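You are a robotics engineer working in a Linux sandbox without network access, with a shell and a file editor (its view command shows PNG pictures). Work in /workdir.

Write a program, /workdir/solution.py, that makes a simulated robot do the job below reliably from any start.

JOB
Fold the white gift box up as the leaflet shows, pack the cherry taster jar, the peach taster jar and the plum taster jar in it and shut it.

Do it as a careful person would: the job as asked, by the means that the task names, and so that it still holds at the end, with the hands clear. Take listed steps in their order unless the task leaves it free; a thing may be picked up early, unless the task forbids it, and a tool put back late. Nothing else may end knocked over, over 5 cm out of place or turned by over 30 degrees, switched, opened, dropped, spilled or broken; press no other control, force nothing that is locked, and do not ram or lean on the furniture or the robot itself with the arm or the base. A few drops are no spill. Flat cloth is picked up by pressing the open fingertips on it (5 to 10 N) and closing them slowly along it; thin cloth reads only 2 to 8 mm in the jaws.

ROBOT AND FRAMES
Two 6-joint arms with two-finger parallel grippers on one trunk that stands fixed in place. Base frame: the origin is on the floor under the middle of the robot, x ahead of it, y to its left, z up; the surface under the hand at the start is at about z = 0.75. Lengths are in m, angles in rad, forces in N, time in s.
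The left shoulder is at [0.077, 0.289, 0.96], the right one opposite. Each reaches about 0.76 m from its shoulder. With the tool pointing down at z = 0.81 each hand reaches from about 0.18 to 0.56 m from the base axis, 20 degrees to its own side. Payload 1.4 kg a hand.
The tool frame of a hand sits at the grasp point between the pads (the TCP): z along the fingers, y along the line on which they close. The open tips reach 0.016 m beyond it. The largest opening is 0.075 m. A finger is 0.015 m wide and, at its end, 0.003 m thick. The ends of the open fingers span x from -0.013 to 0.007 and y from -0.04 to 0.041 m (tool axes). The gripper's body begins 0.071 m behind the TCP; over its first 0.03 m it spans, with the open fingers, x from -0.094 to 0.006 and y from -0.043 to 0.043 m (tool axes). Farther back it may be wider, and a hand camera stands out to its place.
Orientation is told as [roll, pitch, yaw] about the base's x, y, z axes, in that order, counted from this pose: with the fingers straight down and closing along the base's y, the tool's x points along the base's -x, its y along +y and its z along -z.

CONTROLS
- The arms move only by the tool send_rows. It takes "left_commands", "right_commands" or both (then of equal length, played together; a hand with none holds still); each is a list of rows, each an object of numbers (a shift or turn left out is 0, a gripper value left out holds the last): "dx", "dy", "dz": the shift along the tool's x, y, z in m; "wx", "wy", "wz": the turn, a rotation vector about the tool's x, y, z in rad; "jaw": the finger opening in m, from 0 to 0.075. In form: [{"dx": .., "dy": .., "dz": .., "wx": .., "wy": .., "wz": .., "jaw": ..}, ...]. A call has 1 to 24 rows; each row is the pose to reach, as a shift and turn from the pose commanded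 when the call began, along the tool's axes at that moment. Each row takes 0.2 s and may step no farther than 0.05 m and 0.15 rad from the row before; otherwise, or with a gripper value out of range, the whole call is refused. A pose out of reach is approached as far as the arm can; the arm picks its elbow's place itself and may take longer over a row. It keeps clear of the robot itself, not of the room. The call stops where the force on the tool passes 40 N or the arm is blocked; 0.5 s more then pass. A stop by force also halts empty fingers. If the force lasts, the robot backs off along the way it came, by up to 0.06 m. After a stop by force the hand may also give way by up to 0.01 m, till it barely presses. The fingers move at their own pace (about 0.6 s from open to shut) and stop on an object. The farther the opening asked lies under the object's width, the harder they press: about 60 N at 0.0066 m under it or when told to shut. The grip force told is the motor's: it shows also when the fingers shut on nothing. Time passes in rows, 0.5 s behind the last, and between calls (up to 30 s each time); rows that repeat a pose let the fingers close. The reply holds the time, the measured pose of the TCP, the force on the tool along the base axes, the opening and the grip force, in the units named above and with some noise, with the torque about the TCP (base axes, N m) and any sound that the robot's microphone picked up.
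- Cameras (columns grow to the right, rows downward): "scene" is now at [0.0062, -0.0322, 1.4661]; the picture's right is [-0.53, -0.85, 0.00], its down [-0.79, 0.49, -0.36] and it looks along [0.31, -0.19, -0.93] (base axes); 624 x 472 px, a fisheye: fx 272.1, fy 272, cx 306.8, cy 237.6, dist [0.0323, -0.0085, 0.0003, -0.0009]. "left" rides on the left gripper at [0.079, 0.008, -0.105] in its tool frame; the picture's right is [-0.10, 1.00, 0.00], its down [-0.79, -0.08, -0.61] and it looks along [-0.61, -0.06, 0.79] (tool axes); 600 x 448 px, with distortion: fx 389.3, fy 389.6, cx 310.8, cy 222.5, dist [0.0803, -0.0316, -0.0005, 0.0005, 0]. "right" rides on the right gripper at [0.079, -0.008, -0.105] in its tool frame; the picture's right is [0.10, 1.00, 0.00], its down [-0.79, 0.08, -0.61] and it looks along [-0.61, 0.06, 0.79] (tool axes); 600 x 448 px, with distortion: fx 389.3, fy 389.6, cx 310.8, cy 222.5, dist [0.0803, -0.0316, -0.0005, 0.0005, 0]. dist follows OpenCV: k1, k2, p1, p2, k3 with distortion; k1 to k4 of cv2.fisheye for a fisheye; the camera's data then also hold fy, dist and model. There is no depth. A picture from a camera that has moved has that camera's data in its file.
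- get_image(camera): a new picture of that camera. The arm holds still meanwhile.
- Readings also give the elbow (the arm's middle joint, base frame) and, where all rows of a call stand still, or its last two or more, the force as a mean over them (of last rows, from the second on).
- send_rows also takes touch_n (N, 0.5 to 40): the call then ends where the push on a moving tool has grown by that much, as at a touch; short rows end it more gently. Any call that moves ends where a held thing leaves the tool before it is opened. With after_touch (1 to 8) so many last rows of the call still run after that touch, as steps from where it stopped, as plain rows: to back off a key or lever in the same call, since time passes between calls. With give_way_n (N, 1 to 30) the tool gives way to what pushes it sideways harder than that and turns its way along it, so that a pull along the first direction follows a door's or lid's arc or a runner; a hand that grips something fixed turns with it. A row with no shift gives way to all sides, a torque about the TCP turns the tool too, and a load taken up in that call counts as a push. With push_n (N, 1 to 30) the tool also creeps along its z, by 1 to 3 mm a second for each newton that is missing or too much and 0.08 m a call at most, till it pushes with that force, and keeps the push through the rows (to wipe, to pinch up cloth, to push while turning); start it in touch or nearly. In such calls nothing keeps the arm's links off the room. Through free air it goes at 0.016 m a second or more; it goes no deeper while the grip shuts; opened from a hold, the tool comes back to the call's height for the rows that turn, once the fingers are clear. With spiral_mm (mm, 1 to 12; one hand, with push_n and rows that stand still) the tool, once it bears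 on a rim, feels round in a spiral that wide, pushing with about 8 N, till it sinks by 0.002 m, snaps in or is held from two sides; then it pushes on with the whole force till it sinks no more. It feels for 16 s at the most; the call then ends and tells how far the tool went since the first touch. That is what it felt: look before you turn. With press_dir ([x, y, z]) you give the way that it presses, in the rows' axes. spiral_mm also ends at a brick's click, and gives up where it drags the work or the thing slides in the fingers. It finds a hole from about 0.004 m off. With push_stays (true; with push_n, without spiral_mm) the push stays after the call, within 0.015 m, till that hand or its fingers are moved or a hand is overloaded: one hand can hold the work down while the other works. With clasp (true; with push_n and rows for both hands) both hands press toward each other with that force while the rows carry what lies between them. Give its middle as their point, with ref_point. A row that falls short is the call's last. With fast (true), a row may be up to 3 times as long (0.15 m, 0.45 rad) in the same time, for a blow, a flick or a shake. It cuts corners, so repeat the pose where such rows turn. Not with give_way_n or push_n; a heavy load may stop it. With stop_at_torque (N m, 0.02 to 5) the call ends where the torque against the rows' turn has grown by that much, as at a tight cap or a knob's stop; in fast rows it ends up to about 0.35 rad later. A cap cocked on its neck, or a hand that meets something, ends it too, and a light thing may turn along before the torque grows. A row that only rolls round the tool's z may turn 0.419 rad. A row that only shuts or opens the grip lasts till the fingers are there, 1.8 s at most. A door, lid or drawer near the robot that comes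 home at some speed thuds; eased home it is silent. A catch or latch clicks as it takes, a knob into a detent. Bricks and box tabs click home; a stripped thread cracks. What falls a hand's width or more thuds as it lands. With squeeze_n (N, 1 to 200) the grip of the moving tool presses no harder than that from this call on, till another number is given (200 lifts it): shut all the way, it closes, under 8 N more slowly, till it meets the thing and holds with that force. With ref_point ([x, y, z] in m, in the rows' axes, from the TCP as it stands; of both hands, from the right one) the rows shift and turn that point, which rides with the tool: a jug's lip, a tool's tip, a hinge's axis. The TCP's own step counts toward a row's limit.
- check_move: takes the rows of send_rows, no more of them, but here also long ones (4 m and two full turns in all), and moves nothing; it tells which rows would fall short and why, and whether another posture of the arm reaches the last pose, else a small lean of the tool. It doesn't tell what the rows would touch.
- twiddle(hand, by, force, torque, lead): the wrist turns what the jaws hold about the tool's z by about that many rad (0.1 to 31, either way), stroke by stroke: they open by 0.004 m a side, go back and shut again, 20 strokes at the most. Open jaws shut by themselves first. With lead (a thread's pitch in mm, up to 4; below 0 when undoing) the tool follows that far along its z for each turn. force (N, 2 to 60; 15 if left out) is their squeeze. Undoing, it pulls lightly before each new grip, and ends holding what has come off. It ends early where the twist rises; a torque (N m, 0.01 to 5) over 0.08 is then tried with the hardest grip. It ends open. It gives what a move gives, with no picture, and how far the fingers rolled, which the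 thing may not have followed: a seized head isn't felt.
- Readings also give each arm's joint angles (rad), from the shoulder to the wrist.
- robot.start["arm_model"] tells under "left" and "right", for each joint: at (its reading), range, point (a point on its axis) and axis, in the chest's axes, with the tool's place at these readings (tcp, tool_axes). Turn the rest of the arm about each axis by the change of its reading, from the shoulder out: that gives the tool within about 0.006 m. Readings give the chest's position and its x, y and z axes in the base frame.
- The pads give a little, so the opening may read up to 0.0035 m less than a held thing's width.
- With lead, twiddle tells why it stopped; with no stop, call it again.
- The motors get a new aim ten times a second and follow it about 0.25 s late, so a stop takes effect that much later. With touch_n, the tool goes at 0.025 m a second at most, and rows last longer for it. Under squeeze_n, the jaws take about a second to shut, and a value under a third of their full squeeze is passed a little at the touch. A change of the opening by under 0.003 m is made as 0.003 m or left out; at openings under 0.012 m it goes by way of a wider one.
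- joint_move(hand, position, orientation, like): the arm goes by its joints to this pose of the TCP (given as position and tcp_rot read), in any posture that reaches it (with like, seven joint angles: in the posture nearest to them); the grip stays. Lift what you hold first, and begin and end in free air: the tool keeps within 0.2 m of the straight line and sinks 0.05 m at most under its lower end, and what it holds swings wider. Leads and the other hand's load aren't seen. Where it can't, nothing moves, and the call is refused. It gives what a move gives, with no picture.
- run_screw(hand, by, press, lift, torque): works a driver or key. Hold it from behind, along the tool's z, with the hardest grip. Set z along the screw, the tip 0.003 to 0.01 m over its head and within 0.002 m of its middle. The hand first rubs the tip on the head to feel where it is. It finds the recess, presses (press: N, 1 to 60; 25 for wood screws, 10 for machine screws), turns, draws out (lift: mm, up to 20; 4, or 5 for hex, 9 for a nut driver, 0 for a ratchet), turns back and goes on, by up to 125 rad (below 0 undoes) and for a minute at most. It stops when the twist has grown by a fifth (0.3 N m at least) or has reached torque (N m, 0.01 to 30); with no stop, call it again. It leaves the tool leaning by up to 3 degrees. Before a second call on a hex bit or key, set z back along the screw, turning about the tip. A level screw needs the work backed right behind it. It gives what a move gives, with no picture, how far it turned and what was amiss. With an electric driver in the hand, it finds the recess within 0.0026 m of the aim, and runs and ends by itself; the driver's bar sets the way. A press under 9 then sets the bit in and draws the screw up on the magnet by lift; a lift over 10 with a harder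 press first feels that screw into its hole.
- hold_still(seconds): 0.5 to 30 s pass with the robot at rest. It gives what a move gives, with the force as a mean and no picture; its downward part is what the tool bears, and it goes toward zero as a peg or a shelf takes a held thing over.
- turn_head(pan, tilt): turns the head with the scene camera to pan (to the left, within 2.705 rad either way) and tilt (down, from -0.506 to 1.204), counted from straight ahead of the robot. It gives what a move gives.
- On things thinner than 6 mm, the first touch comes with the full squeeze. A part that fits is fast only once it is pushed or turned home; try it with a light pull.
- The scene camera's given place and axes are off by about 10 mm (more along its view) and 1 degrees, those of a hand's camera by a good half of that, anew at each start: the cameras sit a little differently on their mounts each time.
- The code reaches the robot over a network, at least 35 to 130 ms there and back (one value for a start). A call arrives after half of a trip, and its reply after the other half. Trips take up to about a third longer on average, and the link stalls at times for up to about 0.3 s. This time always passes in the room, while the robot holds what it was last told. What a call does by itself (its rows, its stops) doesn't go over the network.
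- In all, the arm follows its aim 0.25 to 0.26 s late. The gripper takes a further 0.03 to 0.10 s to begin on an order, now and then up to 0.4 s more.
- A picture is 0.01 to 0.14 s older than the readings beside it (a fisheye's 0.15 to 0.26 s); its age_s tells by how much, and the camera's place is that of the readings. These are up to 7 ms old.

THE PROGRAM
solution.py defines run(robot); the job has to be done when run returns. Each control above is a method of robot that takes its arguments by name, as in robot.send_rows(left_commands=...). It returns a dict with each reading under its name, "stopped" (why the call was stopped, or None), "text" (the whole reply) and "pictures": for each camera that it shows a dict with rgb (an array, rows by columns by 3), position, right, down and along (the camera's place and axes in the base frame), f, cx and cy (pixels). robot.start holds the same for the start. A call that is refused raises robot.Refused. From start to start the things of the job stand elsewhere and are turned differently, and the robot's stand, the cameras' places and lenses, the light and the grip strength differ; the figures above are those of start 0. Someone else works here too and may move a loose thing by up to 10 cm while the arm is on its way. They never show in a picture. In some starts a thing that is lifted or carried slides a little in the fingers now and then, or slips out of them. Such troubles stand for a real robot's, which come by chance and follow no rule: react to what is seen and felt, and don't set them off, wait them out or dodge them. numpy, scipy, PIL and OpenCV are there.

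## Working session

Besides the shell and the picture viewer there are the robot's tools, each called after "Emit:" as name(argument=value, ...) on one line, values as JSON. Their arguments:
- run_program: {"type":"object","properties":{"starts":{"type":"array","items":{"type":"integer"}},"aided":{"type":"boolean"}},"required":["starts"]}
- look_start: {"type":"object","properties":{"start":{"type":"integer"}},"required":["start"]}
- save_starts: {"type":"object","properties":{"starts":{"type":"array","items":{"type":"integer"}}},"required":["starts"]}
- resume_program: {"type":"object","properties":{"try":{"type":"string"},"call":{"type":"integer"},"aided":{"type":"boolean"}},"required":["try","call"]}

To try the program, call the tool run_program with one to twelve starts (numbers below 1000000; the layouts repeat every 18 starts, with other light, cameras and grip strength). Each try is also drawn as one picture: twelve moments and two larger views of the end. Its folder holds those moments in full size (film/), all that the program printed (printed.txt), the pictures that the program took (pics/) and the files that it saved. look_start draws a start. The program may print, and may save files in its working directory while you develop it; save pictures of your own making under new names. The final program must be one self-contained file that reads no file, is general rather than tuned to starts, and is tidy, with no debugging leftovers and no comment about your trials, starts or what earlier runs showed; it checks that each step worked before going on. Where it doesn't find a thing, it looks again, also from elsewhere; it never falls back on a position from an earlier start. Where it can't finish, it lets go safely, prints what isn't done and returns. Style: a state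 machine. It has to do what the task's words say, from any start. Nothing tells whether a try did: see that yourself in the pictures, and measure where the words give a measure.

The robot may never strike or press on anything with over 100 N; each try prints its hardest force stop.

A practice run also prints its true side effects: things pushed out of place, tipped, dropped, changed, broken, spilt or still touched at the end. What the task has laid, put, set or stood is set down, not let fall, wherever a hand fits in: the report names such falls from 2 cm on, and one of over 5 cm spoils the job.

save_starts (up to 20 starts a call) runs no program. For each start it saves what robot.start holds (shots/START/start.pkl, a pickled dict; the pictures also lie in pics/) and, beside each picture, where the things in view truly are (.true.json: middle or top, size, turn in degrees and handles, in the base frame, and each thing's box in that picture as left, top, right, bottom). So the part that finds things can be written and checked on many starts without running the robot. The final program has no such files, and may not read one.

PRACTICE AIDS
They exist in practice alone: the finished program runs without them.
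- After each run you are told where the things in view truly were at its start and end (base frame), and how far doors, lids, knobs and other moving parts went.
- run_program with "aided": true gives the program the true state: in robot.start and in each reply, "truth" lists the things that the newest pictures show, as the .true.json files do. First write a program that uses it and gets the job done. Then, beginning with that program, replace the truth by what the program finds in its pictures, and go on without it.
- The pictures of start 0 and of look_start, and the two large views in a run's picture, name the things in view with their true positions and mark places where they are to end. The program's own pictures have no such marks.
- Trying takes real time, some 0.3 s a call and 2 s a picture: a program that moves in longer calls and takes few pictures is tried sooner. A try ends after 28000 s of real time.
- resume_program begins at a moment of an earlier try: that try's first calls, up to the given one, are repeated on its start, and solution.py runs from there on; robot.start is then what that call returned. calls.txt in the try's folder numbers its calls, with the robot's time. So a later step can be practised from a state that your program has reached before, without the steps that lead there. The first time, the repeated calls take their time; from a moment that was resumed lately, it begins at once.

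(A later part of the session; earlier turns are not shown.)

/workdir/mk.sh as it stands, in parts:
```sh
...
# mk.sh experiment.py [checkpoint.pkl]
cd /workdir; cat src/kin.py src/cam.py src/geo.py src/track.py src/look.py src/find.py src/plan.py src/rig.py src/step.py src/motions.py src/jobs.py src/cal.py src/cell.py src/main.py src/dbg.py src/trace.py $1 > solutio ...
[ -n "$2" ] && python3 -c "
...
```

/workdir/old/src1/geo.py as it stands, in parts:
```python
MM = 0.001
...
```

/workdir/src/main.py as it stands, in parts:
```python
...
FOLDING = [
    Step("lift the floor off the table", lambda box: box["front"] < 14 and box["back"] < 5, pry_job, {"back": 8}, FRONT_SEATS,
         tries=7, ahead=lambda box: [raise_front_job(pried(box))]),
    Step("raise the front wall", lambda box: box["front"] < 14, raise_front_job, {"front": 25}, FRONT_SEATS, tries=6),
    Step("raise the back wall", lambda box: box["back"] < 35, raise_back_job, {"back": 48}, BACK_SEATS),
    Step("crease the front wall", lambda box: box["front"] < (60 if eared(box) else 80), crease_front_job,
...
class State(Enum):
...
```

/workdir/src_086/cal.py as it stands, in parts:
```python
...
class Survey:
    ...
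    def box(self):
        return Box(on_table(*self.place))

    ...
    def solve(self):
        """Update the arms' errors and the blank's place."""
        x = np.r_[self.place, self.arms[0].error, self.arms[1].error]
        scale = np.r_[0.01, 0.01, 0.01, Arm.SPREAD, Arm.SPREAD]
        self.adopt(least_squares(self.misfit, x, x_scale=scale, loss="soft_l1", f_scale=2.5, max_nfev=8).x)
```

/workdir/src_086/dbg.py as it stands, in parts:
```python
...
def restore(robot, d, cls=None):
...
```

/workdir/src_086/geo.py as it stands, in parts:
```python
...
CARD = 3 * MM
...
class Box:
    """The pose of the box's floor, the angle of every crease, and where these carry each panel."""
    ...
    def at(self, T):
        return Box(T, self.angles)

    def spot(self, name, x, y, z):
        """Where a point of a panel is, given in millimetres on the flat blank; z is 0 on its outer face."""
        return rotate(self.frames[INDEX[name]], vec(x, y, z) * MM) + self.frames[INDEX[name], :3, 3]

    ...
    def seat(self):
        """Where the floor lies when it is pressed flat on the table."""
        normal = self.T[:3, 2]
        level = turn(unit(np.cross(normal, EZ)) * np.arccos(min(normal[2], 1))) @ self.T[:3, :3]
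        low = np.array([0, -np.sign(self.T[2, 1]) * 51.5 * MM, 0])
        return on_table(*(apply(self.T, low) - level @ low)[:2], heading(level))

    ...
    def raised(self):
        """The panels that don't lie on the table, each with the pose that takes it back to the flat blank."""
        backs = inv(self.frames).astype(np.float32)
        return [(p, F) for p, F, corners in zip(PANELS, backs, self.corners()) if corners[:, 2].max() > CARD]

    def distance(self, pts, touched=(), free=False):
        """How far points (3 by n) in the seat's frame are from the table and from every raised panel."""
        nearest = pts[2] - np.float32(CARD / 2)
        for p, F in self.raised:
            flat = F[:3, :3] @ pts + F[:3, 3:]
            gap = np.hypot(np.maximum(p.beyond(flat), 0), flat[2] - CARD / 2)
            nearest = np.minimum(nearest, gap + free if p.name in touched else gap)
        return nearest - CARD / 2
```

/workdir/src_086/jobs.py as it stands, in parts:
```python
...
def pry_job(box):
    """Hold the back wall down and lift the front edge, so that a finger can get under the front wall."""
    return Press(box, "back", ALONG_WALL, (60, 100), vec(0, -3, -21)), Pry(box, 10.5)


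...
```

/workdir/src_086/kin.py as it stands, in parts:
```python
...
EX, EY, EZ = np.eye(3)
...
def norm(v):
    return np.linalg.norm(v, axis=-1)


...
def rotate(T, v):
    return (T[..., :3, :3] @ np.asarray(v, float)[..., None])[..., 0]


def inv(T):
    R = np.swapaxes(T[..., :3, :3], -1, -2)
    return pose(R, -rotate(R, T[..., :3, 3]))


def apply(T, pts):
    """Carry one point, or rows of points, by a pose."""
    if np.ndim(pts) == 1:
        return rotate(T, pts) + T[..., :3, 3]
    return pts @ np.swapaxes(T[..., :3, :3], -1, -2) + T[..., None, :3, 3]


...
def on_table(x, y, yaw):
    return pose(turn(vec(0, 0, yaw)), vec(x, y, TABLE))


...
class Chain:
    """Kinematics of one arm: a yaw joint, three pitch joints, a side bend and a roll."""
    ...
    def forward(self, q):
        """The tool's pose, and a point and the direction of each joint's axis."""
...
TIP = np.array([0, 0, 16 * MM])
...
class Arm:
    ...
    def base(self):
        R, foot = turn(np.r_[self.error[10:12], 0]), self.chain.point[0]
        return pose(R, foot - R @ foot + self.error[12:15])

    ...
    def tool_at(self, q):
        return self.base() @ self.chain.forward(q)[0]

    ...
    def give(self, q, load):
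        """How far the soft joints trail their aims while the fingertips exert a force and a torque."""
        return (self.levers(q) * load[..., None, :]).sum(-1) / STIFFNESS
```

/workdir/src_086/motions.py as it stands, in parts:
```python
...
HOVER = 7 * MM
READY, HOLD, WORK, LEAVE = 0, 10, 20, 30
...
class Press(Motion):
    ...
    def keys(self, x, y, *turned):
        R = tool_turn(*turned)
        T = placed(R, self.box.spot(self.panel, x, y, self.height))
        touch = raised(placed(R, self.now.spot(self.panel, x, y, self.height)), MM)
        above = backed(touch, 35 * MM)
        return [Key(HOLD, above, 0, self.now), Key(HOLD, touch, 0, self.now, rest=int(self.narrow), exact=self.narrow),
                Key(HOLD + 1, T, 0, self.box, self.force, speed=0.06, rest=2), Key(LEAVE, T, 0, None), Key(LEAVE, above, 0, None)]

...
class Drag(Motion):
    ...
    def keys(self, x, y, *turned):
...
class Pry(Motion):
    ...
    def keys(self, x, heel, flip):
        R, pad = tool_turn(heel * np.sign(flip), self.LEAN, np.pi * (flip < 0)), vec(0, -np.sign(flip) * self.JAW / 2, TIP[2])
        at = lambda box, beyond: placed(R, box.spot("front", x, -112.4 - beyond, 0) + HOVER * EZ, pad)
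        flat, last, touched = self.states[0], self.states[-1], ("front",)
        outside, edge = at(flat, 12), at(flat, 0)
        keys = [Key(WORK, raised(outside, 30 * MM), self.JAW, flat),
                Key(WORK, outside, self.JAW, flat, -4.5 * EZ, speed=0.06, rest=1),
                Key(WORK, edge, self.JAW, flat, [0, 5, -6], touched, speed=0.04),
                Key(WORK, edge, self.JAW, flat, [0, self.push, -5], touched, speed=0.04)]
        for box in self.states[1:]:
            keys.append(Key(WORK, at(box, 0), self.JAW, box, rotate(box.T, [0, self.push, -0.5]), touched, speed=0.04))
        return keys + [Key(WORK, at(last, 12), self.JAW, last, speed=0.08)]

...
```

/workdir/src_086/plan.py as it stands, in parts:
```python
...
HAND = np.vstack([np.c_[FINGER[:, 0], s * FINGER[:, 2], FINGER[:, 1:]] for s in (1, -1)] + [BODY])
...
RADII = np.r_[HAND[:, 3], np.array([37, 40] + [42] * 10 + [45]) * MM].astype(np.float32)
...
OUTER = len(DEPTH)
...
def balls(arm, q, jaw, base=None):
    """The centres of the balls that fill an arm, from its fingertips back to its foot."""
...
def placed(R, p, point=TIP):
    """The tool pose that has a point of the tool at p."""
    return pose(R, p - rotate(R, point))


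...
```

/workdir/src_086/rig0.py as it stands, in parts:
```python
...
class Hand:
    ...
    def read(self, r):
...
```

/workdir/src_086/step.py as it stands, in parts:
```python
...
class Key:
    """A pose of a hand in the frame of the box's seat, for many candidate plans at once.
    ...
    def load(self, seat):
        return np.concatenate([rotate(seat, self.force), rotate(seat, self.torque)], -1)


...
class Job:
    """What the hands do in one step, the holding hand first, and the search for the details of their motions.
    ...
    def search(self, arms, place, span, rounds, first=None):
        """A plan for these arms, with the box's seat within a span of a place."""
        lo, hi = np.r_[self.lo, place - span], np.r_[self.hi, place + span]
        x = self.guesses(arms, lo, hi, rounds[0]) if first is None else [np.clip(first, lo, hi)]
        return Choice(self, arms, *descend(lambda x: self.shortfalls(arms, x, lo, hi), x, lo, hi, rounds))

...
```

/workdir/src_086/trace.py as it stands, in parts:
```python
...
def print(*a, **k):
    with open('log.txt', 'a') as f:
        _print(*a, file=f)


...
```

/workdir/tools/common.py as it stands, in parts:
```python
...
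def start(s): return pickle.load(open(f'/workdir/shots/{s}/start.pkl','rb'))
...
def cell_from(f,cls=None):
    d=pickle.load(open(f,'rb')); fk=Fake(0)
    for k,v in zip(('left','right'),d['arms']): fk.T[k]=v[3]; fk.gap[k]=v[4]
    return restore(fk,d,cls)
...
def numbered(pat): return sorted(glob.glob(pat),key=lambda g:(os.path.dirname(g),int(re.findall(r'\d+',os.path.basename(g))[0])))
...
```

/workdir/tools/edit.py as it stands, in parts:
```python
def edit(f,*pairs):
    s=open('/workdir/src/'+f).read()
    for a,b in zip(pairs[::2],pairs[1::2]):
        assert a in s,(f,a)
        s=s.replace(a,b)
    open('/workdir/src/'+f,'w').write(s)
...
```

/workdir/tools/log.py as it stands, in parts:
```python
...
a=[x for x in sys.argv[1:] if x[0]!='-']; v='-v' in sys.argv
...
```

```bash
cd /workdir; ls runs/086_start158/*.pkl | head -30 | xargs -n1 basename | tr '\n' ' '; sed -n 54,138p src/dbg.py; cat > /tmp/c.py <<'EOF'
exec(open('/workdir/tools/common.py').read())
for cp,l in (('086_start158/cp80','r 21 94 -.04 -.14 3.40 -19 .03 -.12 .41 .10 -2.66'),('086_start158/cp80','r 43 100 .20 -.19 -1.08 41 .02 -.49 .41 .10 -2.66'),('086_start158/cp80','l 43 100 .20 -.19 -1.08 -25 .02 .49 .41 .10 0')):
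    c=cell_from('/workdir/runs/%s.pkl'%cp); w=l.split(); x=np.array([float(v) for v in w[1:]]); arms=c.arms if w[0]=='l' else c.arms[::-1]
    c.box=Box(on_table(*x[-3:])); keys=Job(c,*pry_job(c.box)).keys(x)[1]; arm=arms[1]; seat=c.box.seat()
    for k in keys[1:6]:
        q=arm.solve(seat@k.T)[0]; g=arm.give(q,k.load(seat))
        print(arm.side[0],k.force.round(1),(1000*rotate(inv(seat),apply(arm.tool_at(q+g),TIP)-apply(arm.tool_at(q),TIP))).round(0), q.round(2))
EOF
python3 /tmp/c.py
```

```text
cp112.pkl cp129.pkl cp145.pkl cp161.pkl cp175.pkl cp191.pkl cp207.pkl cp52.pkl cp66.pkl cp80.pkl cp96.pkl look107.pkl look112.pkl look124.pkl look129.pkl look140.pkl look145.pkl look156.pkl look161.pkl look170.pkl look175.pkl look186.pkl look191.pkl look202.pkl look207.pkl look61.pkl look66.pkl look75.pkl look80.pkl look91.pkl VERBOSE = True
import pickle, base64, zlib, time


class Counted:
    def __init__(self, robot, start=None, n=0):
        self.robot, self.n, self.start, self.Refused = robot, n, start or robot.start, robot.Refused

    def __getattr__(self, name):
        f = getattr(self.robot, name)
        def call(**k):
            self.n += 1
            r = f(**k)
            truth(r)
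            return r
        return call


def checkpoint(c, **more):
    start = {k: v for k, v in c.rig.robot.start.items() if k in ('arm_model', 'chest axes', 'chest position') or k.startswith(('left_', 'right_'))}
    start['pictures'] = {k: dict(v, rgb=np.zeros(v['rgb'].shape[:2]+(0,), np.uint8)) for k, v in c.rig.robot.start['pictures'].items()}
    d = dict(start=start, n=c.rig.robot.n, arms=[(a.error, a.aim, a.jaw, a.reading, a.gap) for a in c.arms], scene=c.rig.scene_error, box=(c.box.T, c.box.angles),
             things=[(s.seat, s.half, s.top, s.radius) for s in c.things], table=c.table, jars=c.jars, true=dict(TRUE), more=more, packed=getattr(c, 'packed', {}),
             palettes=[zlib.compress(p.counts.tobytes()) for p in c.palettes.values()])
    pickle.dump(d, open('cp%d.pkl' % d['n'], 'wb'))


def restore(robot, d, cls=None):
    if isinstance(d, str):
        d = pickle.loads(zlib.decompress(base64.b64decode(d)))
    c = (cls or Packer)(Counted(robot, d['start'], d['n']))
    for a, v in zip(c.arms, d['arms']):
        a.error, a.aim, a.jaw, a.reading, a.gap = v
    for a in c.arms: a.lens.size, a.lens.rgb = np.array([600, 448]), np.zeros((448, 600, 3), np.uint8)
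    c.rig.scene_error, c.box, c.table = d['scene'], Box(*d['box']), d['table']
    c.tray, c.leaflet = [Slab(*seat[:2, 3], heading(seat), *(2 * half), *rest) for seat, half, *rest in d['things'][:2]]
    c.leaflet.back[0] -= 0.42 * c.leaflet.back[2]
    c.jars, c.packed, c.calibrated = d.get('jars', {}), d.get('packed', {}), True
    if c.jars: c.tray.top = TRAY[2]
    c.rig.reply = robot.start
    TRUE.update(d['true'])
    c.more = d['more']
    c.clicked = {s for s in FOLDING if s.title in c.more.get('clicked', ()) or ('clicked' not in c.more and s.latches and not s.due(c.box))}
    for p, v in zip(c.palettes.values(), d.get('palettes', ())): p.counts = np.frombuffer(zlib.decompress(v), np.float32).reshape(p.counts.shape).copy()
    return c


def explain(ch, limit=0.8):
    if not VERBOSE: return print('  %s cost %.0f room %.2f at %.2f %.2f %d' % (ch.arms[0].side[0], ch.cost, ch.room, *ch.x[-3:-1], ch.x[-1] / DEG))
    job, arms = ch.job, ch.arms
    x = ch.x[None]; seats = on_table(*x[:, -3:].T); keys = job.keys(x)
    flaws = job.rooms(arms, x)[1]
    out = ['%s cost %.1f room %.2f flaws %.1f seat %.1f' % (arms[0].side[0], ch.cost, ch.room, (flaws ** 2).sum(), cost_of(job.cell.seat_lack(seats))[0])]
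    centres, now = [], {}
    for h, (arm, ks) in enumerate(zip(arms, keys)):
        q, give, room = job.reach(arm, seats, ks)
        if room.min() < limit: out.append('%d.%d %s %.1f' % (h, room.argmin() % len(ks), ['lee', 'aimlee', 'lag', 'table', 'jump'][room.argmin() // len(ks)], room.min()))
        centres.append(both_balls(arm, q, np.array([k.gap for k in ks]), give))
        r = room_around(centres[-1], job.cell.things)[:, 0]
        if r.min() < limit: out.append('%d.%d obst %.1f b%d' % (h, r.min(1).argmin(), r.min(), r.min(0).argmin()))
    for h, (m, part) in enumerate(zip(job.motions, np.split(x.T, job.cuts))):
        if min([9] + [r[0] for r in m.rooms(*part)]) < limit: out.append('%d own' % h)
    for moment in moments(keys):
        for hand, i in moment.items(): now[hand] = keys[hand][i], centres[hand][:, i]
        box = keys[hand][i].box or box
        for h, (k, at) in now.items():
            r = room_at(at[0], box, seats, k.touched, k.depth)[0]
            if r.min() < limit and (h == hand or r.min() < 0.6): out.append('%d.%d box(h%d) %.1f b%d' % (hand, i, h, r.min(), r.argmin()))
        if len(now) == 2:
            r = room_between(now[0][1], now[1][1]).min()
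            if r < limit: out.append('%d.%d arms %.1f' % (hand, i, r))
    print('  ' + '; '.join(out)[:300]); print('  x', ' '.join('%.2f' % v if abs(v) < 10 else '%d' % v for v in ch.x))




def push(self):
    """The force that the fingertips exert, from how far the joints trail their aims."""
    q = self.chain.inverse(self.reading)[0]
    trust = 1 / np.array([0.6, 0.8, 0.6, 0.1, 0.1, 0.1])
    torque = STIFFNESS * (self.chain.inverse(self.aim)[0] - q)
    return np.linalg.lstsq(self.levers(q)[:, :3] * trust[:, None], torque * trust, rcond=None)[0]


Arm.push = push
l [-0.  -0.  -4.5] [ 3. -7. -8.] [0.18 0.51 2.1  0.44 1.46 0.66]
l [ 0  5 -6] [-8. 22. -1.] [0.2  0.53 2.06 0.45 1.46 0.69]
l [ 0.  10.5 -5. ] [-18.  58.  15.] [0.2  0.53 2.06 0.45 1.46 0.69]
l [-0.  10.3 -2.3] [-18.  59.  20.] [0.21 0.46 2.02 0.55 1.46 0.7 ]
l [-0.   9.6 -4.2] [-14.  52.  12.] [0.23 0.41 1.95 0.67 1.47 0.71]
l [-0.  -0.  -4.5] [ 2. -7. -6.] [0.3  0.39 2.3  0.35 1.47 0.79]
l [ 0  5 -6] [-11.  24.   1.] [0.33 0.41 2.26 0.36 1.47 0.82]
l [ 0.  10.5 -5. ] [-23.  62.  19.] [0.33 0.41 2.26 0.36 1.47 0.82]
l [-0.  10.3 -2.3] [-21.  63.  23.] [0.33 0.33 2.22 0.48 1.47 0.82]
l [-0.   9.6 -4.2] [-18.  55.  16.] [0.35 0.27 2.15 0.61 1.47 0.84]
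r [-0.  -0.  -4.5] [ -4.  -8. -13.] [0.62 0.89 1.42 0.74 1.44 0.63]
r [ 0  5 -6] [ 1. 22. -9.] [0.64 0.91 1.37 0.76 1.44 0.65]
r [ 0.  10.5 -5. ] [ 7. 59.  9.] [0.64 0.91 1.37 0.76 1.44 0.65]
r [ 0.  10.3 -2.3] [ 7. 61. 16.] [0.64 0.87 1.33 0.85 1.44 0.65]
r [ 0.   9.6 -4.2] [ 5. 54.  6.] [0.66 0.85 1.24 0.96 1.44 0.66]
```

```bash
cd /workdir; cat > /tmp/ed.py <<'EOF'
exec(open('/workdir/tools/edit.py').read())
edit('motions.py',
'''        at = lambda box, beyond: placed(R, box.spot("front", x, -112.4 - beyond, 0) + HOVER * EZ, pad)
        flat, last, touched = self.states[0], self.states[-1], ("front",)
        outside, edge = at(flat, 12), at(flat, 0)
        keys = [Key(WORK, raised(outside, 30 * MM), self.JAW, flat),
                Key(WORK, outside, self.JAW, flat, -4.5 * EZ, speed=0.06, rest=1),
                Key(WORK, edge, self.JAW, flat, [0, 5, -6], touched, speed=0.04),
                Key(WORK, edge, self.JAW, flat, [0, self.push, -5], touched, speed=0.04)]
        for box in self.states[1:]:
            keys.append(Key(WORK, at(box, 0), self.JAW, box, rotate(box.T, [0, self.push, -0.5]), touched, speed=0.04))
''',
'''        at = lambda box, beyond, height=HOVER: placed(R, box.spot("front", x, -112.4 - beyond, 0) + height * EZ, pad)
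        flat, last, low = self.states[0], self.states[-1], ("front", "table")
        keys = [Key(WORK, at(flat, 12, 37 * MM), self.JAW, flat),
                Key(WORK, at(flat, 12, 0), self.JAW, flat, -3.8 * EZ, low, speed=0.06, rest=1),
                Key(WORK, at(flat, 0, 0), self.JAW, flat, [0, 4.5, -5.5], low, speed=0.04),
                Key(WORK, at(flat, 0, 0), self.JAW, flat, [0, self.push, -3], low, speed=0.04)]
        for box in self.states[1:]:
            keys.append(Key(WORK, at(box, 0), self.JAW, box, rotate(box.T, [0, self.push, -0.5]), ("front",), speed=0.04))
''')
edit('geo.py','''        """How far points (3 by n) in the seat's frame are from the table and from every raised panel."""
        nearest = pts[2] - np.float32(CARD / 2)
''','''        """How far points (3 by n) in the seat's frame are from the table and every raised panel; free ones may touch some."""
        nearest = pts[2] - np.float32(CARD / 2) + (free & ("table" in touched))
''')
EOF
python3 /tmp/ed.py; cat > exp/e50.py <<'EOF'
def run(robot):
    c = restore(robot, BLOB, Traced)
    c.STOP = lambda c: c.box["front"] > 14 and not c.loose or c.counts[FOLDING[0]] >= 3 and not c.loose
    c.run(State.PLAN)
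EOF
./mk.sh exp/e50.py runs/086_start158/cp80.pkl; python3 /tmp/c.py | head -5
```

```text
l [-0.  -0.  -3.8] [ 2. -6. -6.] [0.18 0.53 2.1  0.41 1.46 0.66]
l [ 0.   4.5 -5.5] [-7. 20. -1.] [0.2  0.55 2.07 0.42 1.46 0.69]
l [ 0.  10.5 -3. ] [-20.  61.  20.] [0.2  0.55 2.07 0.42 1.46 0.69]
l [-0.  10.3 -2.3] [-18.  59.  20.] [0.21 0.46 2.02 0.55 1.46 0.7 ]
l [-0.   9.6 -4.2] [-14.  52.  12.] [0.23 0.41 1.95 0.67 1.47 0.71]
```

Emit:
resume_program(try="086_start158", call=80, aided=true)

```text
start 158: the program ran to its end; ended at 266 s after 34 calls; force stops 0; side effects: none; picture: runs/087_start158/film.png
truly, at the start (base frame, m): white gift box middle [0.316, 0.113, 0.751], turned -94.0 degrees; cherry taster jar middle [0.324, -0.221, 0.773], turned -106.0 degrees; white gift box inside top [0.32, 0.113, 0.753], turned -94.0 degrees; peach taster jar middle [0.401, -0.243, 0.773], turned -106.0 degrees; plum taster jar middle [0.478, -0.265, 0.773], turned -106.0 degrees; taster jar tray middle [0.401, -0.243, 0.755], turned -106.0 degrees; white gift box right inner wall middle [0.302, -0.077, 0.751], turned to -0.0 degrees (shut 90.0, open 0.0); white gift box front wall middle [0.235, 0.119, 0.751], turned to 0.0 degrees (shut 90.0, open 0.0); white gift box right front ear middle [0.227, 0.007, 0.751], turned to -0.0 degrees (shut 90.0, open 0.0); white gift box right outer wall middle [0.307, -0.011, 0.751], turned to -0.0 degrees (shut 90.0, open 0.0); white gift box right wall top middle [0.304, -0.045, 0.751], turned to -0.0 degrees (shut 90.0, open 0.0); white gift box back wall middle [0.398, 0.107, 0.751], turned to -0.0 degrees (shut 90.0, open 0.0); white gift box right back ear middle [0.388, -0.005, 0.751], turned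 to 0.0 degrees (shut 90.0, open 0.0); white gift box left front ear middle [0.244, 0.231, 0.751], turned to -0.0 degrees (shut 90.0, open 0.0); white gift box left outer wall middle [0.326, 0.237, 0.751], turned to -0.0 degrees (shut 90.0, open 0.0); white gift box right lid wing middle [0.47, -0.004, 0.751], turned to 0.0 degrees (shut 90.0, open 0.0)
truly, at the end (base frame, m): white gift box middle [0.417, 0.102, 0.761], turned -152.0 degrees; cherry taster jar middle [0.324, -0.221, 0.773], turned -106.0 degrees; white gift box inside top [0.419, 0.098, 0.762], turned -152.0 degrees; peach taster jar middle [0.401, -0.243, 0.773], turned -106.0 degrees; plum taster jar middle [0.478, -0.265, 0.773], turned -106.0 degrees; white gift box front wall middle [0.385, 0.163, 0.795], turned to 42.2 degrees (shut 90.0, open 0.0); white gift box left front ear middle [0.485, 0.215, 0.794], turned to 0.0 degrees (shut 90.0, open 0.0); white gift box right lid wing middle [0.399, -0.09, 0.752], turned to 0.1 degrees (shut 90.0, open 0.0); white gift box right front ear middle [0.285, 0.11, 0.794], turned to 0.0 degrees (shut 90.0, open 0.0); white gift box right back ear middle [0.354, -0.021, 0.752], turned to 0.1 degrees (shut 90.0, open 0.0); white gift box lid middle [0.492, -0.041, 0.752], turned to 0.1 degrees (shut 90.0, open 0.0); white gift box tuck flap middle [0.527, -0.109, 0.752], turned to 0.0 degrees (shut 90.0, open 0.0); white gift box back wall middle [0.455, 0.03, 0.752], turned to 10.6 degrees (shut 90.0, open 0.0); taster jar tray middle [0.401, -0.243, 0.755], turned -106.0 degrees; white gift box left outer wall middle [0.527, 0.16, 0.761], turned to 0.2 degrees (shut 90.0, open 0.0); white gift box right outer wall middle [0.307, 0.044, 0.762], turned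 to 0.7 degrees (shut 90.0, open 0.0)
truly, parts that move: white gift box right inner wall turns from 90 (shut) to 0 (open) degrees: -0 at the start, -0 to 0.1 on the way, 0 at the end; white gift box front wall turns from 90 (shut) to 0 (open) degrees: 0 at the start, 0 to 81.8 on the way, 42.2 at the end; white gift box right front ear turns from 90 (shut) to 0 (open) degrees: -0 at the start, -0 to -0 on the way, 0 at the end; white gift box right outer wall turns from 90 (shut) to 0 (open) degrees: -0 at the start, -0 to 0.8 on the way, 0.7 at the end; white gift box right wall top turns from 90 (shut) to 0 (open) degrees: -0 at the start, -0.1 to -0 on the way, -0 at the end; white gift box back wall turns from 90 (shut) to 0 (open) degrees: -0 at the start, -0 to 40.2 on the way, 10.6 at the end; white gift box right back ear turns from 90 (shut) to 0 (open) degrees: 0 at the start, 0 to 0.1 on the way, 0.1 at the end; white gift box left front ear turns from 90 (shut) to 0 (open) degrees: -0 at the start, -0 to -0 on the way, 0 at the end
END 265 ['raise the back wall', 'crease the front wall'] troubles 0 crashes 0
```

```bash
cd /workdir; W=130 python3 tools/log.py 087 158 -v | head -50
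```

```text
199 -- PLAN n80
199 P lift floor off table: r 15 .53 cpu 5
199 -- FOLD n80 lift floor off table
207 do Press+Pry r 21 94 -.03 -.19 3.56 -19 .04 -.55 .41 .10 -2.66
208    . r 21,95,12 F 0,0,-1 g0 ft2/1 |  (415 104 y-152 t0)
210    . r 24,93,0 F 0,-3,-18 g0 ft2/18 |  (415 104 y-152 t0)
215    . l -18,-109,2 F 0,1,-5 g40 ft5/19 |  (415 104 y-152 t0)
221    . l -21,-44,116 F 0,5,-2 g41 ft11/19 | F=7 B=40 (422 92 y-152 t41)
222    . l -19,-56,130 F 0,0,1 g40 ft6/19 | B=9 (417 103 y-152 t9)
224    . r 24,100,37 F -1,0,0 g0 ft1/6 | B=9 (417 103 y-152 t10)
224 -- INSPECT n90
224 L.87  (.416 .103 y-153) E-1,0 B-10
232 L.98 B=7 (.414 .102 y-153) E-3,-1 
232 -- PLAN n96
232 P raise front wall: r 3 .78 cpu 2
232 -- FOLD n96 raise front wall
241 do Press+Sweep r 66 -4.31 -.02 -.01 3.16 30 -105 .10 .85 3.16 66 -99 .08 .84 3.48 .41 .10 -2.66
242    . l 29,-108,8 F 0,3,-2 g0 ft4/2 | B=9 (417 103 y-152 t10)
247    . r 66,-3,20 F 0,0,-1 g0 ft1/2 | B=9 (417 103 y-152 t10)
250    . l 31,-103,18 F 0,2,3 g0 ft5/19 | F=25 B=10 (417 103 y-153 t0)
251    . l 55,-63,56 F 2,4,1 g0 ft8/20 | F=82 B=10 (416 103 y-152 t0)
253    . l 56,-63,56 F 1,4,1 g0 ft3/19 | F=82 B=10 (416 103 y-152 t0)
254    . l 65,-129,92 F 0,-3,2 g0 ft3/20 | F=42 B=10 (416 103 y-152 t0)
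256    . r 69,-1,48 F 0,0,1 g0 ft1/10 | F=42 B=11 (417 102 y-152 t11)
256 -- INSPECT n108
256 L.97 F=44 (.413 .102 y-153) E-4,-0 
265 L.90  (.413 .103 y-153) E-4,1 
Not done: raise back wall; crease front wall; crease back wall; fold right front ear in; fold right back ear in; fold left front e
265 END ['raise back wall', 'crease front wall', 'crease back wall', 'fold right front ear in', 'fold right back ear in', 'fold le
```

```bash
cd /workdir; W=260 python3 tools/log.py 086 153 374 570 -v | grep -v " L\.\|-- " ; echo; W=260 python3 tools/log.py 086 155 269 452 -v | grep -v "\-\- "
```

```text
374 P raise back wall: r 12 .71 cpu 10 -> (.45 .05 17)
393 do Drag+Drag r -.05 .01 .17 .22 -.28 .22 .34 -.52 .19 .02 .18 .16 1.81 .26 -.00 1.84 .40 .16 -.18
400    . l 168,21,0 F 2,0,-8 g0 ft9/9 | F=38 B=13 (403 153 y-11 t0)
403    . l 214,0,-1 F 4,-3,-9 g0 ft9/7 | F=36 B=14 (446 68 y9 t0)
404    . l 214,1,0 F 3,-1,-6 g0 ft6/3 | F=36 B=14 (446 68 y9 t0)
406    . l 221,-1,52 F 0,0,0 g0 ft13/4 | F=36 B=14 (446 68 y9 t12)
413 P raise back wall: r 8 .70 cpu 8 -> (.46 .05 19)
428 do Drag+Drag r -.19 .01 .01 .00 .95 .01 -.01 .95 .02 .03 .00 .00 -.94 .03 -.03 -.94 .45 .08 .18
436 TEXT n183 stopped in row 8 (right hand): force on tool passed its limit at 40 N (the readings are from after stop); commanded pose is now measured one F [-9.9, 4.4, 1.6] [-2.7, -4.9, .9]
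436    . l 21,31,2 F 0,0,0 g0 ft10/5 | F=37 B=14 (446 67 y9 t0)
439    . l 22,31,66 F 0,0,2 g0 ft2/0 | F=37 B=14 (446 67 y9 t0)
441 TEXT n187 right hand out of reach, approached as far as arm can: row 5 (row 5: arm would meet other arm; short by .012 m and .0 rad) [.452, 1.007, .0, .92, 1.239, 1.489, -.239] [1.049, .775, .0, 1.375, 1.007, 1.569, -.07]
441    . r -191,5,56 F 0,0,2 g0 ft1/1 | F=37 B=15 (445 69 y9 t14)
reseat: a move was stopped: stopped in row 8 (right hand): force on tool passed its limit at 40 N (the readings are from after stop); commanded pose is now measured one
458 P raise back wall: r 2 .95 cpu 6 -> (.45 .07 25)
472 do Drag+Drag r -.18 .03 .03 -.04 1.20 .04 .03 1.20 .03 .03 .06 .03 1.03 -.02 -.05 1.03 .45 .08 .17
478    . l 22,35,1 F 0,-1,-7 g0 ft9/7 | F=37 B=15 (445 67 y9 t0)
481    . l 15,21,1 F -1,-3,-6 g0 ft6/6 | F=42 B=15 (449 55 y18 t0)
482    . l 15,21,2 F -1,-2,-4 g0 ft4/2 | F=42 B=15 (449 55 y18 t0)
483    . l 18,16,53 F 0,0,1 g0 ft3/3 | F=38 B=15 (447 57 y19 t15)
489 P raise back wall: r 13 .41 cpu 16 -> (.40 .06 41)
511 do Drag+Drag l .12 .03 .10 -.05 .29 .03 -.01 .26 -.12 .02 .03 .01 -1.43 .00 .02 -1.43 .45 .07 .34
519    . r -128,11,2 F 1,1,-8 g0 ft6/8 | B=15 (448 55 y18 t0)
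522    . r -170,-34,3 F -1,-2,-5 g0 ft9/8 | B=15 (410 45 y35 t0)
523    . r -170,-32,3 F -1,-1,-2 g0 ft3/4 | B=15 (410 45 y35 t0)
525    . r -173,-35,53 F 0,-1,2 g0 ft1/2 | B=15 (408 47 y35 t15)
532 P raise back wall: r 6 .81 cpu 3
539 do Press+Sweep r -25 -30 -.01 .24 -.11 100 194 -.19 -.94 -.23 36 209 -.13 -.93 -.23 .41 .06 .62
540    . r -24,-28,21 F 0,0,-1 g0 ft1/9 | F=37 B=15 (409 46 y35 t11)
542    . r -27,-35,0 F 0,0,-18 g0 ft1/18 | F=37 B=15 (409 45 y35 t0)
551    . l 38,3,152 F 0,-1,-1 g0 ft3/18 | F=37 B=102 L=8 (409 45 y35 t0)
553    . l 38,2,152 F 0,-1,-1 g0 ft3/19 | F=37 B=102 L=8 (409 45 y35 t0)
557    . l 106,235,32 F 0,3,2 g0 ft4/18 | F=37 B=49 (409 45 y35 t0)
559    . r -25,-36,48 F 0,0,1 g0 ft0/1 | F=37 B=49 (409 45 y35 t0)
568 P crease front wall: l 2 1.30 cpu 1

269 L.89 F=42 B=7 (.394 .152 y1) E8,2 
269 P raise back wall: r 6 .78 cpu 11 -> (.39 .07 27)
290 do Drag+Drag l .13 .03 .02 -.03 -.82 -.01 .01 -.82 -.07 -.03 .02 .03 2.79 .00 -.00 2.79 .39 .15 .02
296    . r -80,-38,2 F 1,0,-7 g0 ft7/7 | F=42 (386 149 y1 t0)
298 TEXT n126 stopped in row 11 (right hand): force on tool passed its limit at 40 N (the readings are from after stop); commanded pose is now measured one F [-6.1, 2.8, 1.2] [-3.0, -3.3, .9]
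298    . r -63,-127,4 F 0,0,0 g0 ft6/4 | F=40 B=10 (389 86 y20 t0)
301    . r -65,-135,69 F 0,0,2 g0 ft3/4 | F=40 B=9 (389 86 y20 t5)
304    . l 101,1,66 F 0,0,2 g0 ft4/0 | F=40 B=9 (388 87 y20 t9)
reseat: a move was stopped: stopped in row 11 (right hand): force on tool passed its limit at 40 N (the readings are from after stop); commanded pose is now measured one
314 L.90  (.396 .092 y20) E8,5 B-9
323 L.85 B=8 (.396 .089 y19) E8,2 
323 P raise back wall: r 10 .68 cpu 3
331 do Press+Sweep r -80 -30 -.11 .39 .20 100 193 -.24 -.80 -.27 33 209 -.04 -.75 -.39 .40 .09 .34
332    . r -81,-32,23 F 0,1,-1 g0 ft1/1 | F=40 B=9 (388 87 y20 t9)
335    . r -83,-42,1 F -1,1,-19 g0 ft1/20 | F=40 B=10 (389 86 y20 t0)
343    . l 33,4,147 F 0,-2,0 g0 ft8/22 | F=41 B=60 L=6 lbe=-4 lO=8 (400 66 y13 t37)
345    . l 33,4,147 F 0,-2,-1 g0 ft1/21 | F=41 B=60 L=6 lbe=-4 lO=8 (400 66 y13 t37)
349    . l 104,228,38 F 1,2,2 g0 ft2/20 | F=41 B=27 (398 77 y13 t0)
350    . r -79,-45,48 F 0,0,2 g0 ft0/2 | F=41 B=27 (397 78 y12 t0)
350 L.86 B=18 L=16 (.405 .079 y12) E8,1 B-8 L+14
359 L.79 B=26 L=2 (.405 .080 y12) E8,2 
359 P raise back wall: r 2 1.20 cpu 5 -> (.39 .09 28)
373 do Drag+Drag l .18 .02 .10 -.15 -1.53 .06 .01 -1.49 -.04 -.03 .03 .12 .71 .08 .00 .72 .41 .08 .22
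378    . r -48,-39,2 F 0,1,-6 g0 ft10/9 | F=41 B=27 (397 78 y12 t0)
380    . r -48,-34,2 F -1,1,-6 g0 ft9/7 | F=41 B=26 (392 85 y17 t0)
381    . r -48,-34,3 F 0,1,-3 g0 ft4/4 | F=41 B=26 (392 85 y17 t0)
383    . r -51,-30,52 F 0,1,2 g0 ft9/4 | F=41 B=26 (392 85 y17 t0)
383 L.86  (.399 .088 y17) E7,3 
388 L.91  (.401 .087 y17) E9,2 
388 P raise back wall: r 1 1.20 cpu 6 -> (.39 .09 30)
398 do Drag+Drag l .18 .03 .15 -.04 -1.28 .07 .02 -1.26 -.18 -.01 -.05 -.00 1.10 -.05 .06 1.08 .40 .09 .29
403    . r -187,-10,2 F 0,0,-5 g0 ft9/5 |  (392 85 y17 t0)
405    . r -180,-48,3 F -1,-2,-6 g0 ft12/5 |  (390 88 y27 t0)
406    . r -180,-48,3 F -1,-1,-3 g0 ft5/2 |  (390 88 y27 t0)
407    . r -187,-59,54 F 1,0,1 g0 ft3/1 |  (390 88 y27 t0)
407 L.89  (.397 .091 y27) E7,3 
413 L.87  (.399 .091 y27) E9,3 
413 P raise back wall: r 2 .99 cpu 2
420 do Press+Sweep r -80 -30 -.05 .29 -.25 42 258 -.42 -.68 -.37 -75 228 .25 -.77 -.57 .40 .09 .47
422    . r -81,-34,11 F 0,1,0 g0 ft2/4 | F=41 B=24 (390 88 y27 t0)
424    . r -83,-40,1 F -1,1,-18 g0 ft2/19 | F=41 B=24 (390 88 y27 t0)
433    . l -73,-7,173 F 1,-3,-2 g0 ft3/18 | F=41 B=103 L=9 TK=3 (390 88 y27 t0)
435    . l -74,-7,173 F 1,-3,-2 g0 ft1/18 | F=41 B=103 L=9 TK=3 (390 88 y27 t0)
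440    . l 56,278,100 F 2,1,2 g0 ft8/20 | F=41 B=50 (390 88 y27 t0)
441    . r -82,-42,38 F 0,0,2 g0 ft2/1 | F=41 B=50 (389 88 y27 t0)
441 L.85 F=51 B=51 (.396 .091 y27) E7,3 F+9
450 L.80 F=38 rfe=6 (.398 .090 y27) E9,2 
450 P crease front wall: l 0 1.55 cpu 2grep: warning: stray \ before -
```

```bash
cd /workdir; sed -n 178,188p runs/086_start153/calls.txt | cut -c1-300; sed -n 122,128p runs/086_start155/calls.txt | cut -c1-300; grep -n "TEXT" runs/086_start15[345]/log.txt | grep -v click | cut -c1-330; grep -n "stop\|blocked" runs/082_start139/calls.txt runs/082_start126/calls.txt | cut -c1-200; cat runs/082_start139/printed.txt runs/082_start126/printed.txt | cut -c1-250
```

```text
178 413.8 s get_image
179 428.0 s send_rows
180 428.0 s get_image
181 428.1 s get_image
182 434.0 s send_rows
183 436.1 s send_rows
184 437.4 s send_rows
185 439.0 s send_rows
186 440.4 s send_rows
187 441.9 s send_rows
188 445.9 s send_rows
122 290.2 s get_image
123 290.4 s get_image
124 293.9 s send_rows
125 296.1 s send_rows
126 298.8 s send_rows
127 300.2 s send_rows
128 301.7 s send_rows
runs/086_start153/log.txt:103:436 TEXT n183 stopped in row 8 (right hand): the force on the tool passed its limit at 40 N (the readings are from after the stop); the commanded pose is now the measured one F [-9.9, 4.4, 1.6] [-2.7, -4.9, 0.9]
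runs/086_start153/log.txt:106:441 TEXT n187 right hand out of reach, approached as far as the arm can: row 5 (row 5: the arm would meet the other arm; short by 0.012 m and 0.0 rad) [0.452, 1.007, 0.0, 0.92, 1.239, 1.489, -0.239] [1.049, 0.775, 0.0, 1.375, 1.007, 1.569, -0.07]
runs/086_start154/log.txt:79:336 TEXT n148 left hand out of reach, approached as far as the arm can: row 13 (row 13: the arm would meet the other arm; short by 0.009 m and 0.017 rad) [0.326, 0.977, 0.0, 0.967, 1.004, 1.447, -0.23] [0.991, 0.993, 0.0, 0.948, 1.063, 1.518, -0.178]
runs/086_start154/log.txt:81:340 TEXT n150 the right forearm leant on something, up to 16 N
runs/086_start154/log.txt:92:371 TEXT n164 left hand out of reach, approached as far as the arm can: row 5 (row 5: the arm would meet the other arm; short by 0.008 m and 0.07 rad) [0.295, 1.058, 0.0, 0.822, 1.166, 1.536, -1.005] [0.948, 1.052, 0.0, 0.838, 1.196, 1.573, -0.122]
runs/086_start154/log.txt:93:375 TEXT n166 left hand out of reach, approached as far as the arm can: row 11 (row 11: the arm would meet the other arm; short by 0.015 m and 0.035 rad) [0.295, 1.059, 0.0, 0.803, 1.157, 1.562, -1.049] [0.948, 1.052, 0.0, 0.838, 1.196, 1.573, -0.122]
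runs/086_start154/log.txt:297:958 TEXT n431 stopped in row 4 (right hand): the held thing left the tool; the commanded pose is now the measured one F [-0.8, -0.9, 0.8] [0.7, 0.2, -0.1]
runs/086_start154/log.txt:298:960 TEXT n432 stopped in row 6 (right hand): the held thing left the tool; the commanded pose is now the measured one F [0.1, -0.6, 0.5] [0.2, -0.4, -0.1]
runs/086_start155/log.txt:58:298 TEXT n126 stopped in row 11 (right hand): the force on the tool passed its limit at 40 N (the readings are from after the stop); the commanded pose is now the measured one F [-6.1, 2.8, 1.2] [-3.0, -3.3, 0.9]
runs/086_start155/log.txt:211:748 TEXT n321 stopped in row 3 (right hand): the force on the tool passed its limit at 40 N (the readings are from after the stop); the commanded pose is now the measured one F [-0.7, -0.4, -0.5] [0.0, 0.7, -1.3]
reseat: a move was stopped: stopped in row 6 (right hand): the force on the tool passed its limit at 40 N (the readings are from after the stop); the commanded pose is now the measured one
reseat: a move was stopped: stopped in row 14 (right hand): the arm was blocked (hand on something outside); the commanded pose is now the measured one
The box is folded, packed and shut.
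fold: a move was stopped: stopped in row 6 (left hand): the force on the tool passed its limit at 40 N (the readings are from after the stop); the commanded pose is now the measured one
The box is folded, packed and shut.
```

```bash
cd /workdir; cat > /tmp/c.py <<'EOF'
exec(open('/workdir/tools/common.py').read())
import re
print(open('/workdir/src/kin.py').read().split('class Chain')[1][:3800])
for f in sorted(glob.glob('/workdir/runs/0[78]*/log.txt')):
    for l in open(f):
        if 'meet the other' in l and '[' in l:
            d=os.path.dirname(f); c=cell_from(numbered(d+'/cp*.pkl')[0]); js=[np.array(eval(x)) for x in re.findall(r'\[[^\]]*\]',l)[-2:]]
            qs=[np.delete(j-np.array([x['at'] for x in c.rig.robot.start['arm_model'][a.side]['joints']]),2) if 0 else j for a,j in zip(c.arms,js)]
            print(d[-12:],l.split()[0],re.search(r'(left|right) hand',l)[1],re.search(r'short by [\d.]+',l)[0],qs[0],qs[1])
        elif 'leant' in l: print(f[14:26],l[:100].strip())
EOF
python3 /tmp/c.py
```

```text
:
    """Kinematics of one arm: a yaw joint, three pitch joints, a side bend and a roll."""
    LIVE = [0, 1, 3, 4, 5, 6]

    def __init__(self, start, side):
        m = start["arm_model"][side]
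        chest = pose(np.array(start["chest axes"]).T, start["chest position"])
        self.at = np.array(m["at"])[self.LIVE]
        self.lo, self.hi = np.array(m["range"])[self.LIVE].T
        self.point = P = apply(chest, np.array(m["point"])[self.LIVE])
        self.axis = unit(rotate(chest, np.array(m["axis"])[self.LIVE]))
        self.lines = np.stack([np.c_[P, np.ones(6)], np.c_[self.axis, np.zeros(6)]], -1)
        self.twist = pose(skew(self.axis), np.cross(P, self.axis)) - np.diag([0, 0, 0, 1])
        self.tool = chest @ pose(Rotation.from_matrix(np.array(m["tool_axes"]).T).as_matrix(), m["tcp"])
        wrist = P[5] + self.axis[5] * ((P[4] - P[5]) @ self.axis[5])
        self.wrist = apply(inv(self.tool), wrist)
        self.shoulder = norm(P[1, :2] - P[0, :2]), P[1, 2]
        self.links = norm(P[2] - P[1]), norm(P[3] - P[2]), norm(wrist - P[3])
        self.zero = self.angles(self.tool)[0]
        self.sign = np.sign(np.diag(self.angles(self.forward(self.at + 0.02 * np.eye(6))[0])[0] - self.zero))

    def forward(self, q):
        """The tool's pose, and a point and the direction of each joint's axis."""
        a = (q - self.at)[..., None, None]
        joints = np.eye(4) + np.sin(a) * self.twist + (1 - np.cos(a)) * (self.twist @ self.twist)
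        for i in range(1, 6):
            joints[..., i, :, :] = joints[..., i - 1, :, :] @ joints[..., i, :, :]
        lines = joints[..., :3, :] @ self.lines
        return joints[..., 5, :, :] @ self.tool, lines[..., 0], lines[..., 1]

    def angles(self, T):
        """Geometric joint angles for tool poses, and the length of reach left over."""
        R, W = T[..., :3, :3], apply(T, self.wrist)
        dx, dy = W[..., 0] - self.point[0, 0], W[..., 1] - self.point[0, 1]
        yaw = np.arctan2(dy, dx)
        c, s = np.cos(yaw)[..., None], np.sin(yaw)[..., None]
        out, side = R[..., 0, :] * c + R[..., 1, :] * s, R[..., 1, :] * c - R[..., 0, :] * s
        dip = np.arctan2(-R[..., 2, 2], out[..., 2])
        upper, fore, hand = self.links
        r = np.hypot(dx, dy) - hand * np.cos(dip) - self.shoulder[0]
        z = W[..., 2] + hand * np.sin(dip) - self.shoulder[1]
        span, aim = np.hypot(r, z), np.arctan2(-z, r)
        first = aim - np.arccos(np.clip((upper ** 2 + span ** 2 - fore ** 2) / (2 * upper * span), -1, 1))
        second = aim + np.arccos(np.clip((fore ** 2 + span ** 2 - upper ** 2) / (2 * fore * span), -1, 1))
        u = -out * np.sin(dip)[..., None] - R[..., 2, :] * np.cos(dip)[..., None]
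        bend, roll = np.arcsin(np.clip(side[..., 2], -1, 1)), np.arctan2(u[..., 1], u[..., 0])
        return vec(yaw, first, second - first, dip - second, bend, roll), upper + fore - span

    def inverse(self, T):
        """Joint angles for tool poses, and the length of reach left over."""
        g, spare = self.angles(T)
        middle = (self.lo + self.hi) / 2
        return middle + wrap(self.at + self.sign * (g - self.zero) - middle), spare


TIP = np.array([0, 0, 16 * MM])
WIDE = 75 * MM
STIFFNESS = np.array([80.0, 80, 80, 10, 10, 10])


class Arm:
    """One arm: its readings, and how its true pose differs from them."""
    # Joint offsets (6), sag of the four loaded joints (4), lean (2) and shift (3) of the base, camera mount (6).
    USUAL = np.r_[np.zeros(6), 0.0012, 0.001, 0.008, 0.01, 0, -0.019, np.zeros(9)]
    SPREAD = np.r_[0.008, 0.01, 0.01, 0.06, 0.04, 0.04, 0.0007, 0.0007, 0.004, 0.004,
                   0.006, 0.006, 0.02, 0.012, 0.012, 0.012, 0.012, 0.012, 0.004, 0.004, 0.006]
    # What each joint carries, in kg lumped at the joints and at th
086_start153 441 right short by 0.012 [ 0.452  1.007  0.     0.92   1.239  1.489 -0.239] [ 1.049  0.775  0.     1.375  1.007  1.569 -0.07 ]
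086_start154 336 left short by 0.009 [ 0.326  0.977  0.     0.967  1.004  1.447 -0.23 ] [ 0.991  0.993  0.     0.948  1.063  1.518 -0.178]
086_start154 340 TEXT n150 the right forearm leant on something, up to 16 N
086_start154 371 left short by 0.008 [ 0.295  1.058  0.     0.822  1.166  1.536 -1.005] [ 0.948  1.052  0.     0.838  1.196  1.573 -0.122]
086_start154 375 left short by 0.015 [ 0.295  1.059  0.     0.803  1.157  1.562 -1.049] [ 0.948  1.052  0.     0.838  1.196  1.573 -0.122]
```

```bash
cd /workdir; cat > /tmp/c.py <<'EOF'
exec(open('/workdir/tools/common.py').read())
import re
for f in sorted(glob.glob('/workdir/runs/086*/log.txt')):
    for l in open(f):
        if 'meet the other' in l and '[' in l:
            d=os.path.dirname(f); c=cell_from(numbered(d+'/cp*.pkl')[0]); js=[np.array(eval(x))[Chain.LIVE] for x in re.findall(r'\[[^\]]*\]',l)[-2:]]
            A,B=[balls(a,j,0.,np.eye(4)) for a,j in zip(c.arms,js)]
            g=norm(A[:,None]-B)-RADII[:,None]-RADII; i,j=np.unravel_index(g.argmin(),g.shape)
            print(d[-3:],l.split()[0],'told gap %.3f'%g.min(),i-len(HAND),j-len(HAND),A[i],B[j],'tips',[apply(a.chain.forward(j)[0],TIP) for a,j in zip(c.arms,js)])
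            print('   bases',[a.base()[:3,3] for a in c.arms], [a.error[:6].round(3) for a in c.arms][0])
print(len(HAND),OUTER,len(RADII))
EOF
python3 /tmp/c.py; W=200 python3 tools/log.py 086 154 316 430 -v | grep -v " L\.\|-- " | cut -c1-150; ls runs/086_start154/pics | sed -n 66,76p | tr '\n' ' '
```

```text
153 441 told gap 0.030 -1 0 [0.401 0.163 0.944] [0.319 0.151 0.989] tips [array([0.458, 0.102, 0.816]), array([0.259, 0.041, 0.809])]
   bases [array([ 0.014,  0.002, -0.004]), array([ 0.015,  0.004, -0.001])] [ 0.009 -0.011  0.01  -0.009  0.069 -0.04 ]
154 336 told gap 0.028 -1 -15 [0.438 0.195 0.921] [0.377 0.154 0.913] tips [array([0.526, 0.129, 0.815]), array([0.323, 0.105, 0.811])]
   bases [array([ 0.023,  0.004, -0.001]), array([ 0.   ,  0.003, -0.001])] [-0.002  0.008  0.011  0.022 -0.022  0.004]
154 371 told gap 0.029 4 0 [0.421 0.19  1.106] [0.401 0.174 1.001] tips [array([0.55 , 0.183, 0.814]), array([0.34 , 0.079, 0.813])]
   bases [array([ 0.023,  0.004, -0.001]), array([ 0.   ,  0.003, -0.001])] [-0.002  0.008  0.011  0.022 -0.022  0.004]
154 375 told gap 0.031 4 2 [0.421 0.19  1.108] [0.352 0.107 1.071] tips [array([0.56 , 0.186, 0.819]), array([0.34 , 0.079, 0.813])]
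   bases [array([ 0.023,  0.004, -0.001]), array([ 0.   ,  0.003, -0.001])] [-0.002  0.008  0.011  0.022 -0.022  0.004]
59 63 72
316    . l 32,-19,4 F -1,-1,-4 g0 ft3/4 | F=37 B=10 (396 106 y14 t0)
317    . l 20,-18,54 F 0,0,1 g0 ft4/3 | F=37 B=10 (396 106 y14 t9)
322 P raise back wall: r 2 1.28 cpu 5 -> (.39 .09 31)
332 do Drag+Drag r -.07 .03 .07 .15 .87 .08 .01 .88 .13 -.02 .05 -.18 -.80 .01 -.08 -.82 .39 .11 .25
336 TEXT n148 left hand out of reach, approached as far as arm can: row 13 (row 13: arm would meet other arm; short by .009 m and .017 rad) [.326, .97
338    . l 125,-11,2 F 1,-1,-7 g0 ft7/7 | B=10 (396 106 y14 t0)
340 TEXT n150 right forearm leant on something, up to 16 N
340    . l 123,1,3 F -2,1,-6 g0 ft5/5 | B=10 (390 96 y19 t0)
341    . l 124,1,3 F -1,1,-3 g0 ft5/3 | B=10 (389 95 y19 t0)
343    . l 114,9,53 F 0,0,1 g0 ft3/5 | F=37 (387 95 y19 t10)
352 P raise back wall: r 2 1.23 cpu 5 -> (.39 .09 32)
363 do Drag+Drag r -.05 .01 .06 .04 .68 .01 -.00 .68 .18 .02 .03 -.06 -1.70 .00 -.02 -1.70 .38 .10 .33
371 TEXT n164 left hand out of reach, approached as far as arm can: row 5 (row 5: arm would meet other arm; short by .008 m and .07 rad) [.295, 1.058,
375 TEXT n166 left hand out of reach, approached as far as arm can: row 11 (row 11: arm would meet other arm; short by .015 m and .035 rad) [.295, 1.0
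377    . l 177,30,2 F 1,0,-6 g0 ft8/7 | F=37 B=10 (387 94 y19 t0)
380    . l 174,47,2 F -1,3,-6 g0 ft7/10 | F=37 B=10 (390 92 y22 t0)
381    . l 174,49,3 F 0,2,-3 g0 ft6/6 | F=37 B=10 (390 91 y23 t0)
383    . l 167,64,52 F 0,0,1 g0 ft10/2 | F=37 B=10 (390 92 y23 t10)
392 P raise back wall: r 9 .71 cpu 3
399 do Press+Sweep r -79 -30 -.09 .39 .16 11 258 -.24 -.74 .08 -64 155 .19 -.92 -.94 .38 .09 .41
400    . r -77,-30,24 F 0,1,-1 g0 ft2/7 | F=37 B=10 (390 92 y23 t10)
403    . r -79,-40,1 F 0,1,-19 g0 ft1/18 | F=37 B=10 (390 91 y23 t0)
413    . l -62,16,108 F 0,-4,-3 g0 ft4/19 | F=37 B=106 L=8 (390 91 y23 t0)
415    . l -62,16,108 F 0,-4,-3 g0 ft2/18 | F=37 B=106 L=7 (390 91 y23 t0)
420    . l 20,290,43 F 1,2,2 g0 ft4/19 | F=37 B=52 (390 91 y23 t0)
421    . r -77,-41,50 F 0,0,1 g0 ft1/3 | F=37 B=52 (390 92 y23 t0)
429 P crease front wall: l 5 1.59 cpu 1
088_left.png 089_scene.json 089_scene.png 096_scene.json 096_scene.png 099_left.json 099_left.png 100_right.json 100_right.png 101_scene.json 101_scene.png 
```

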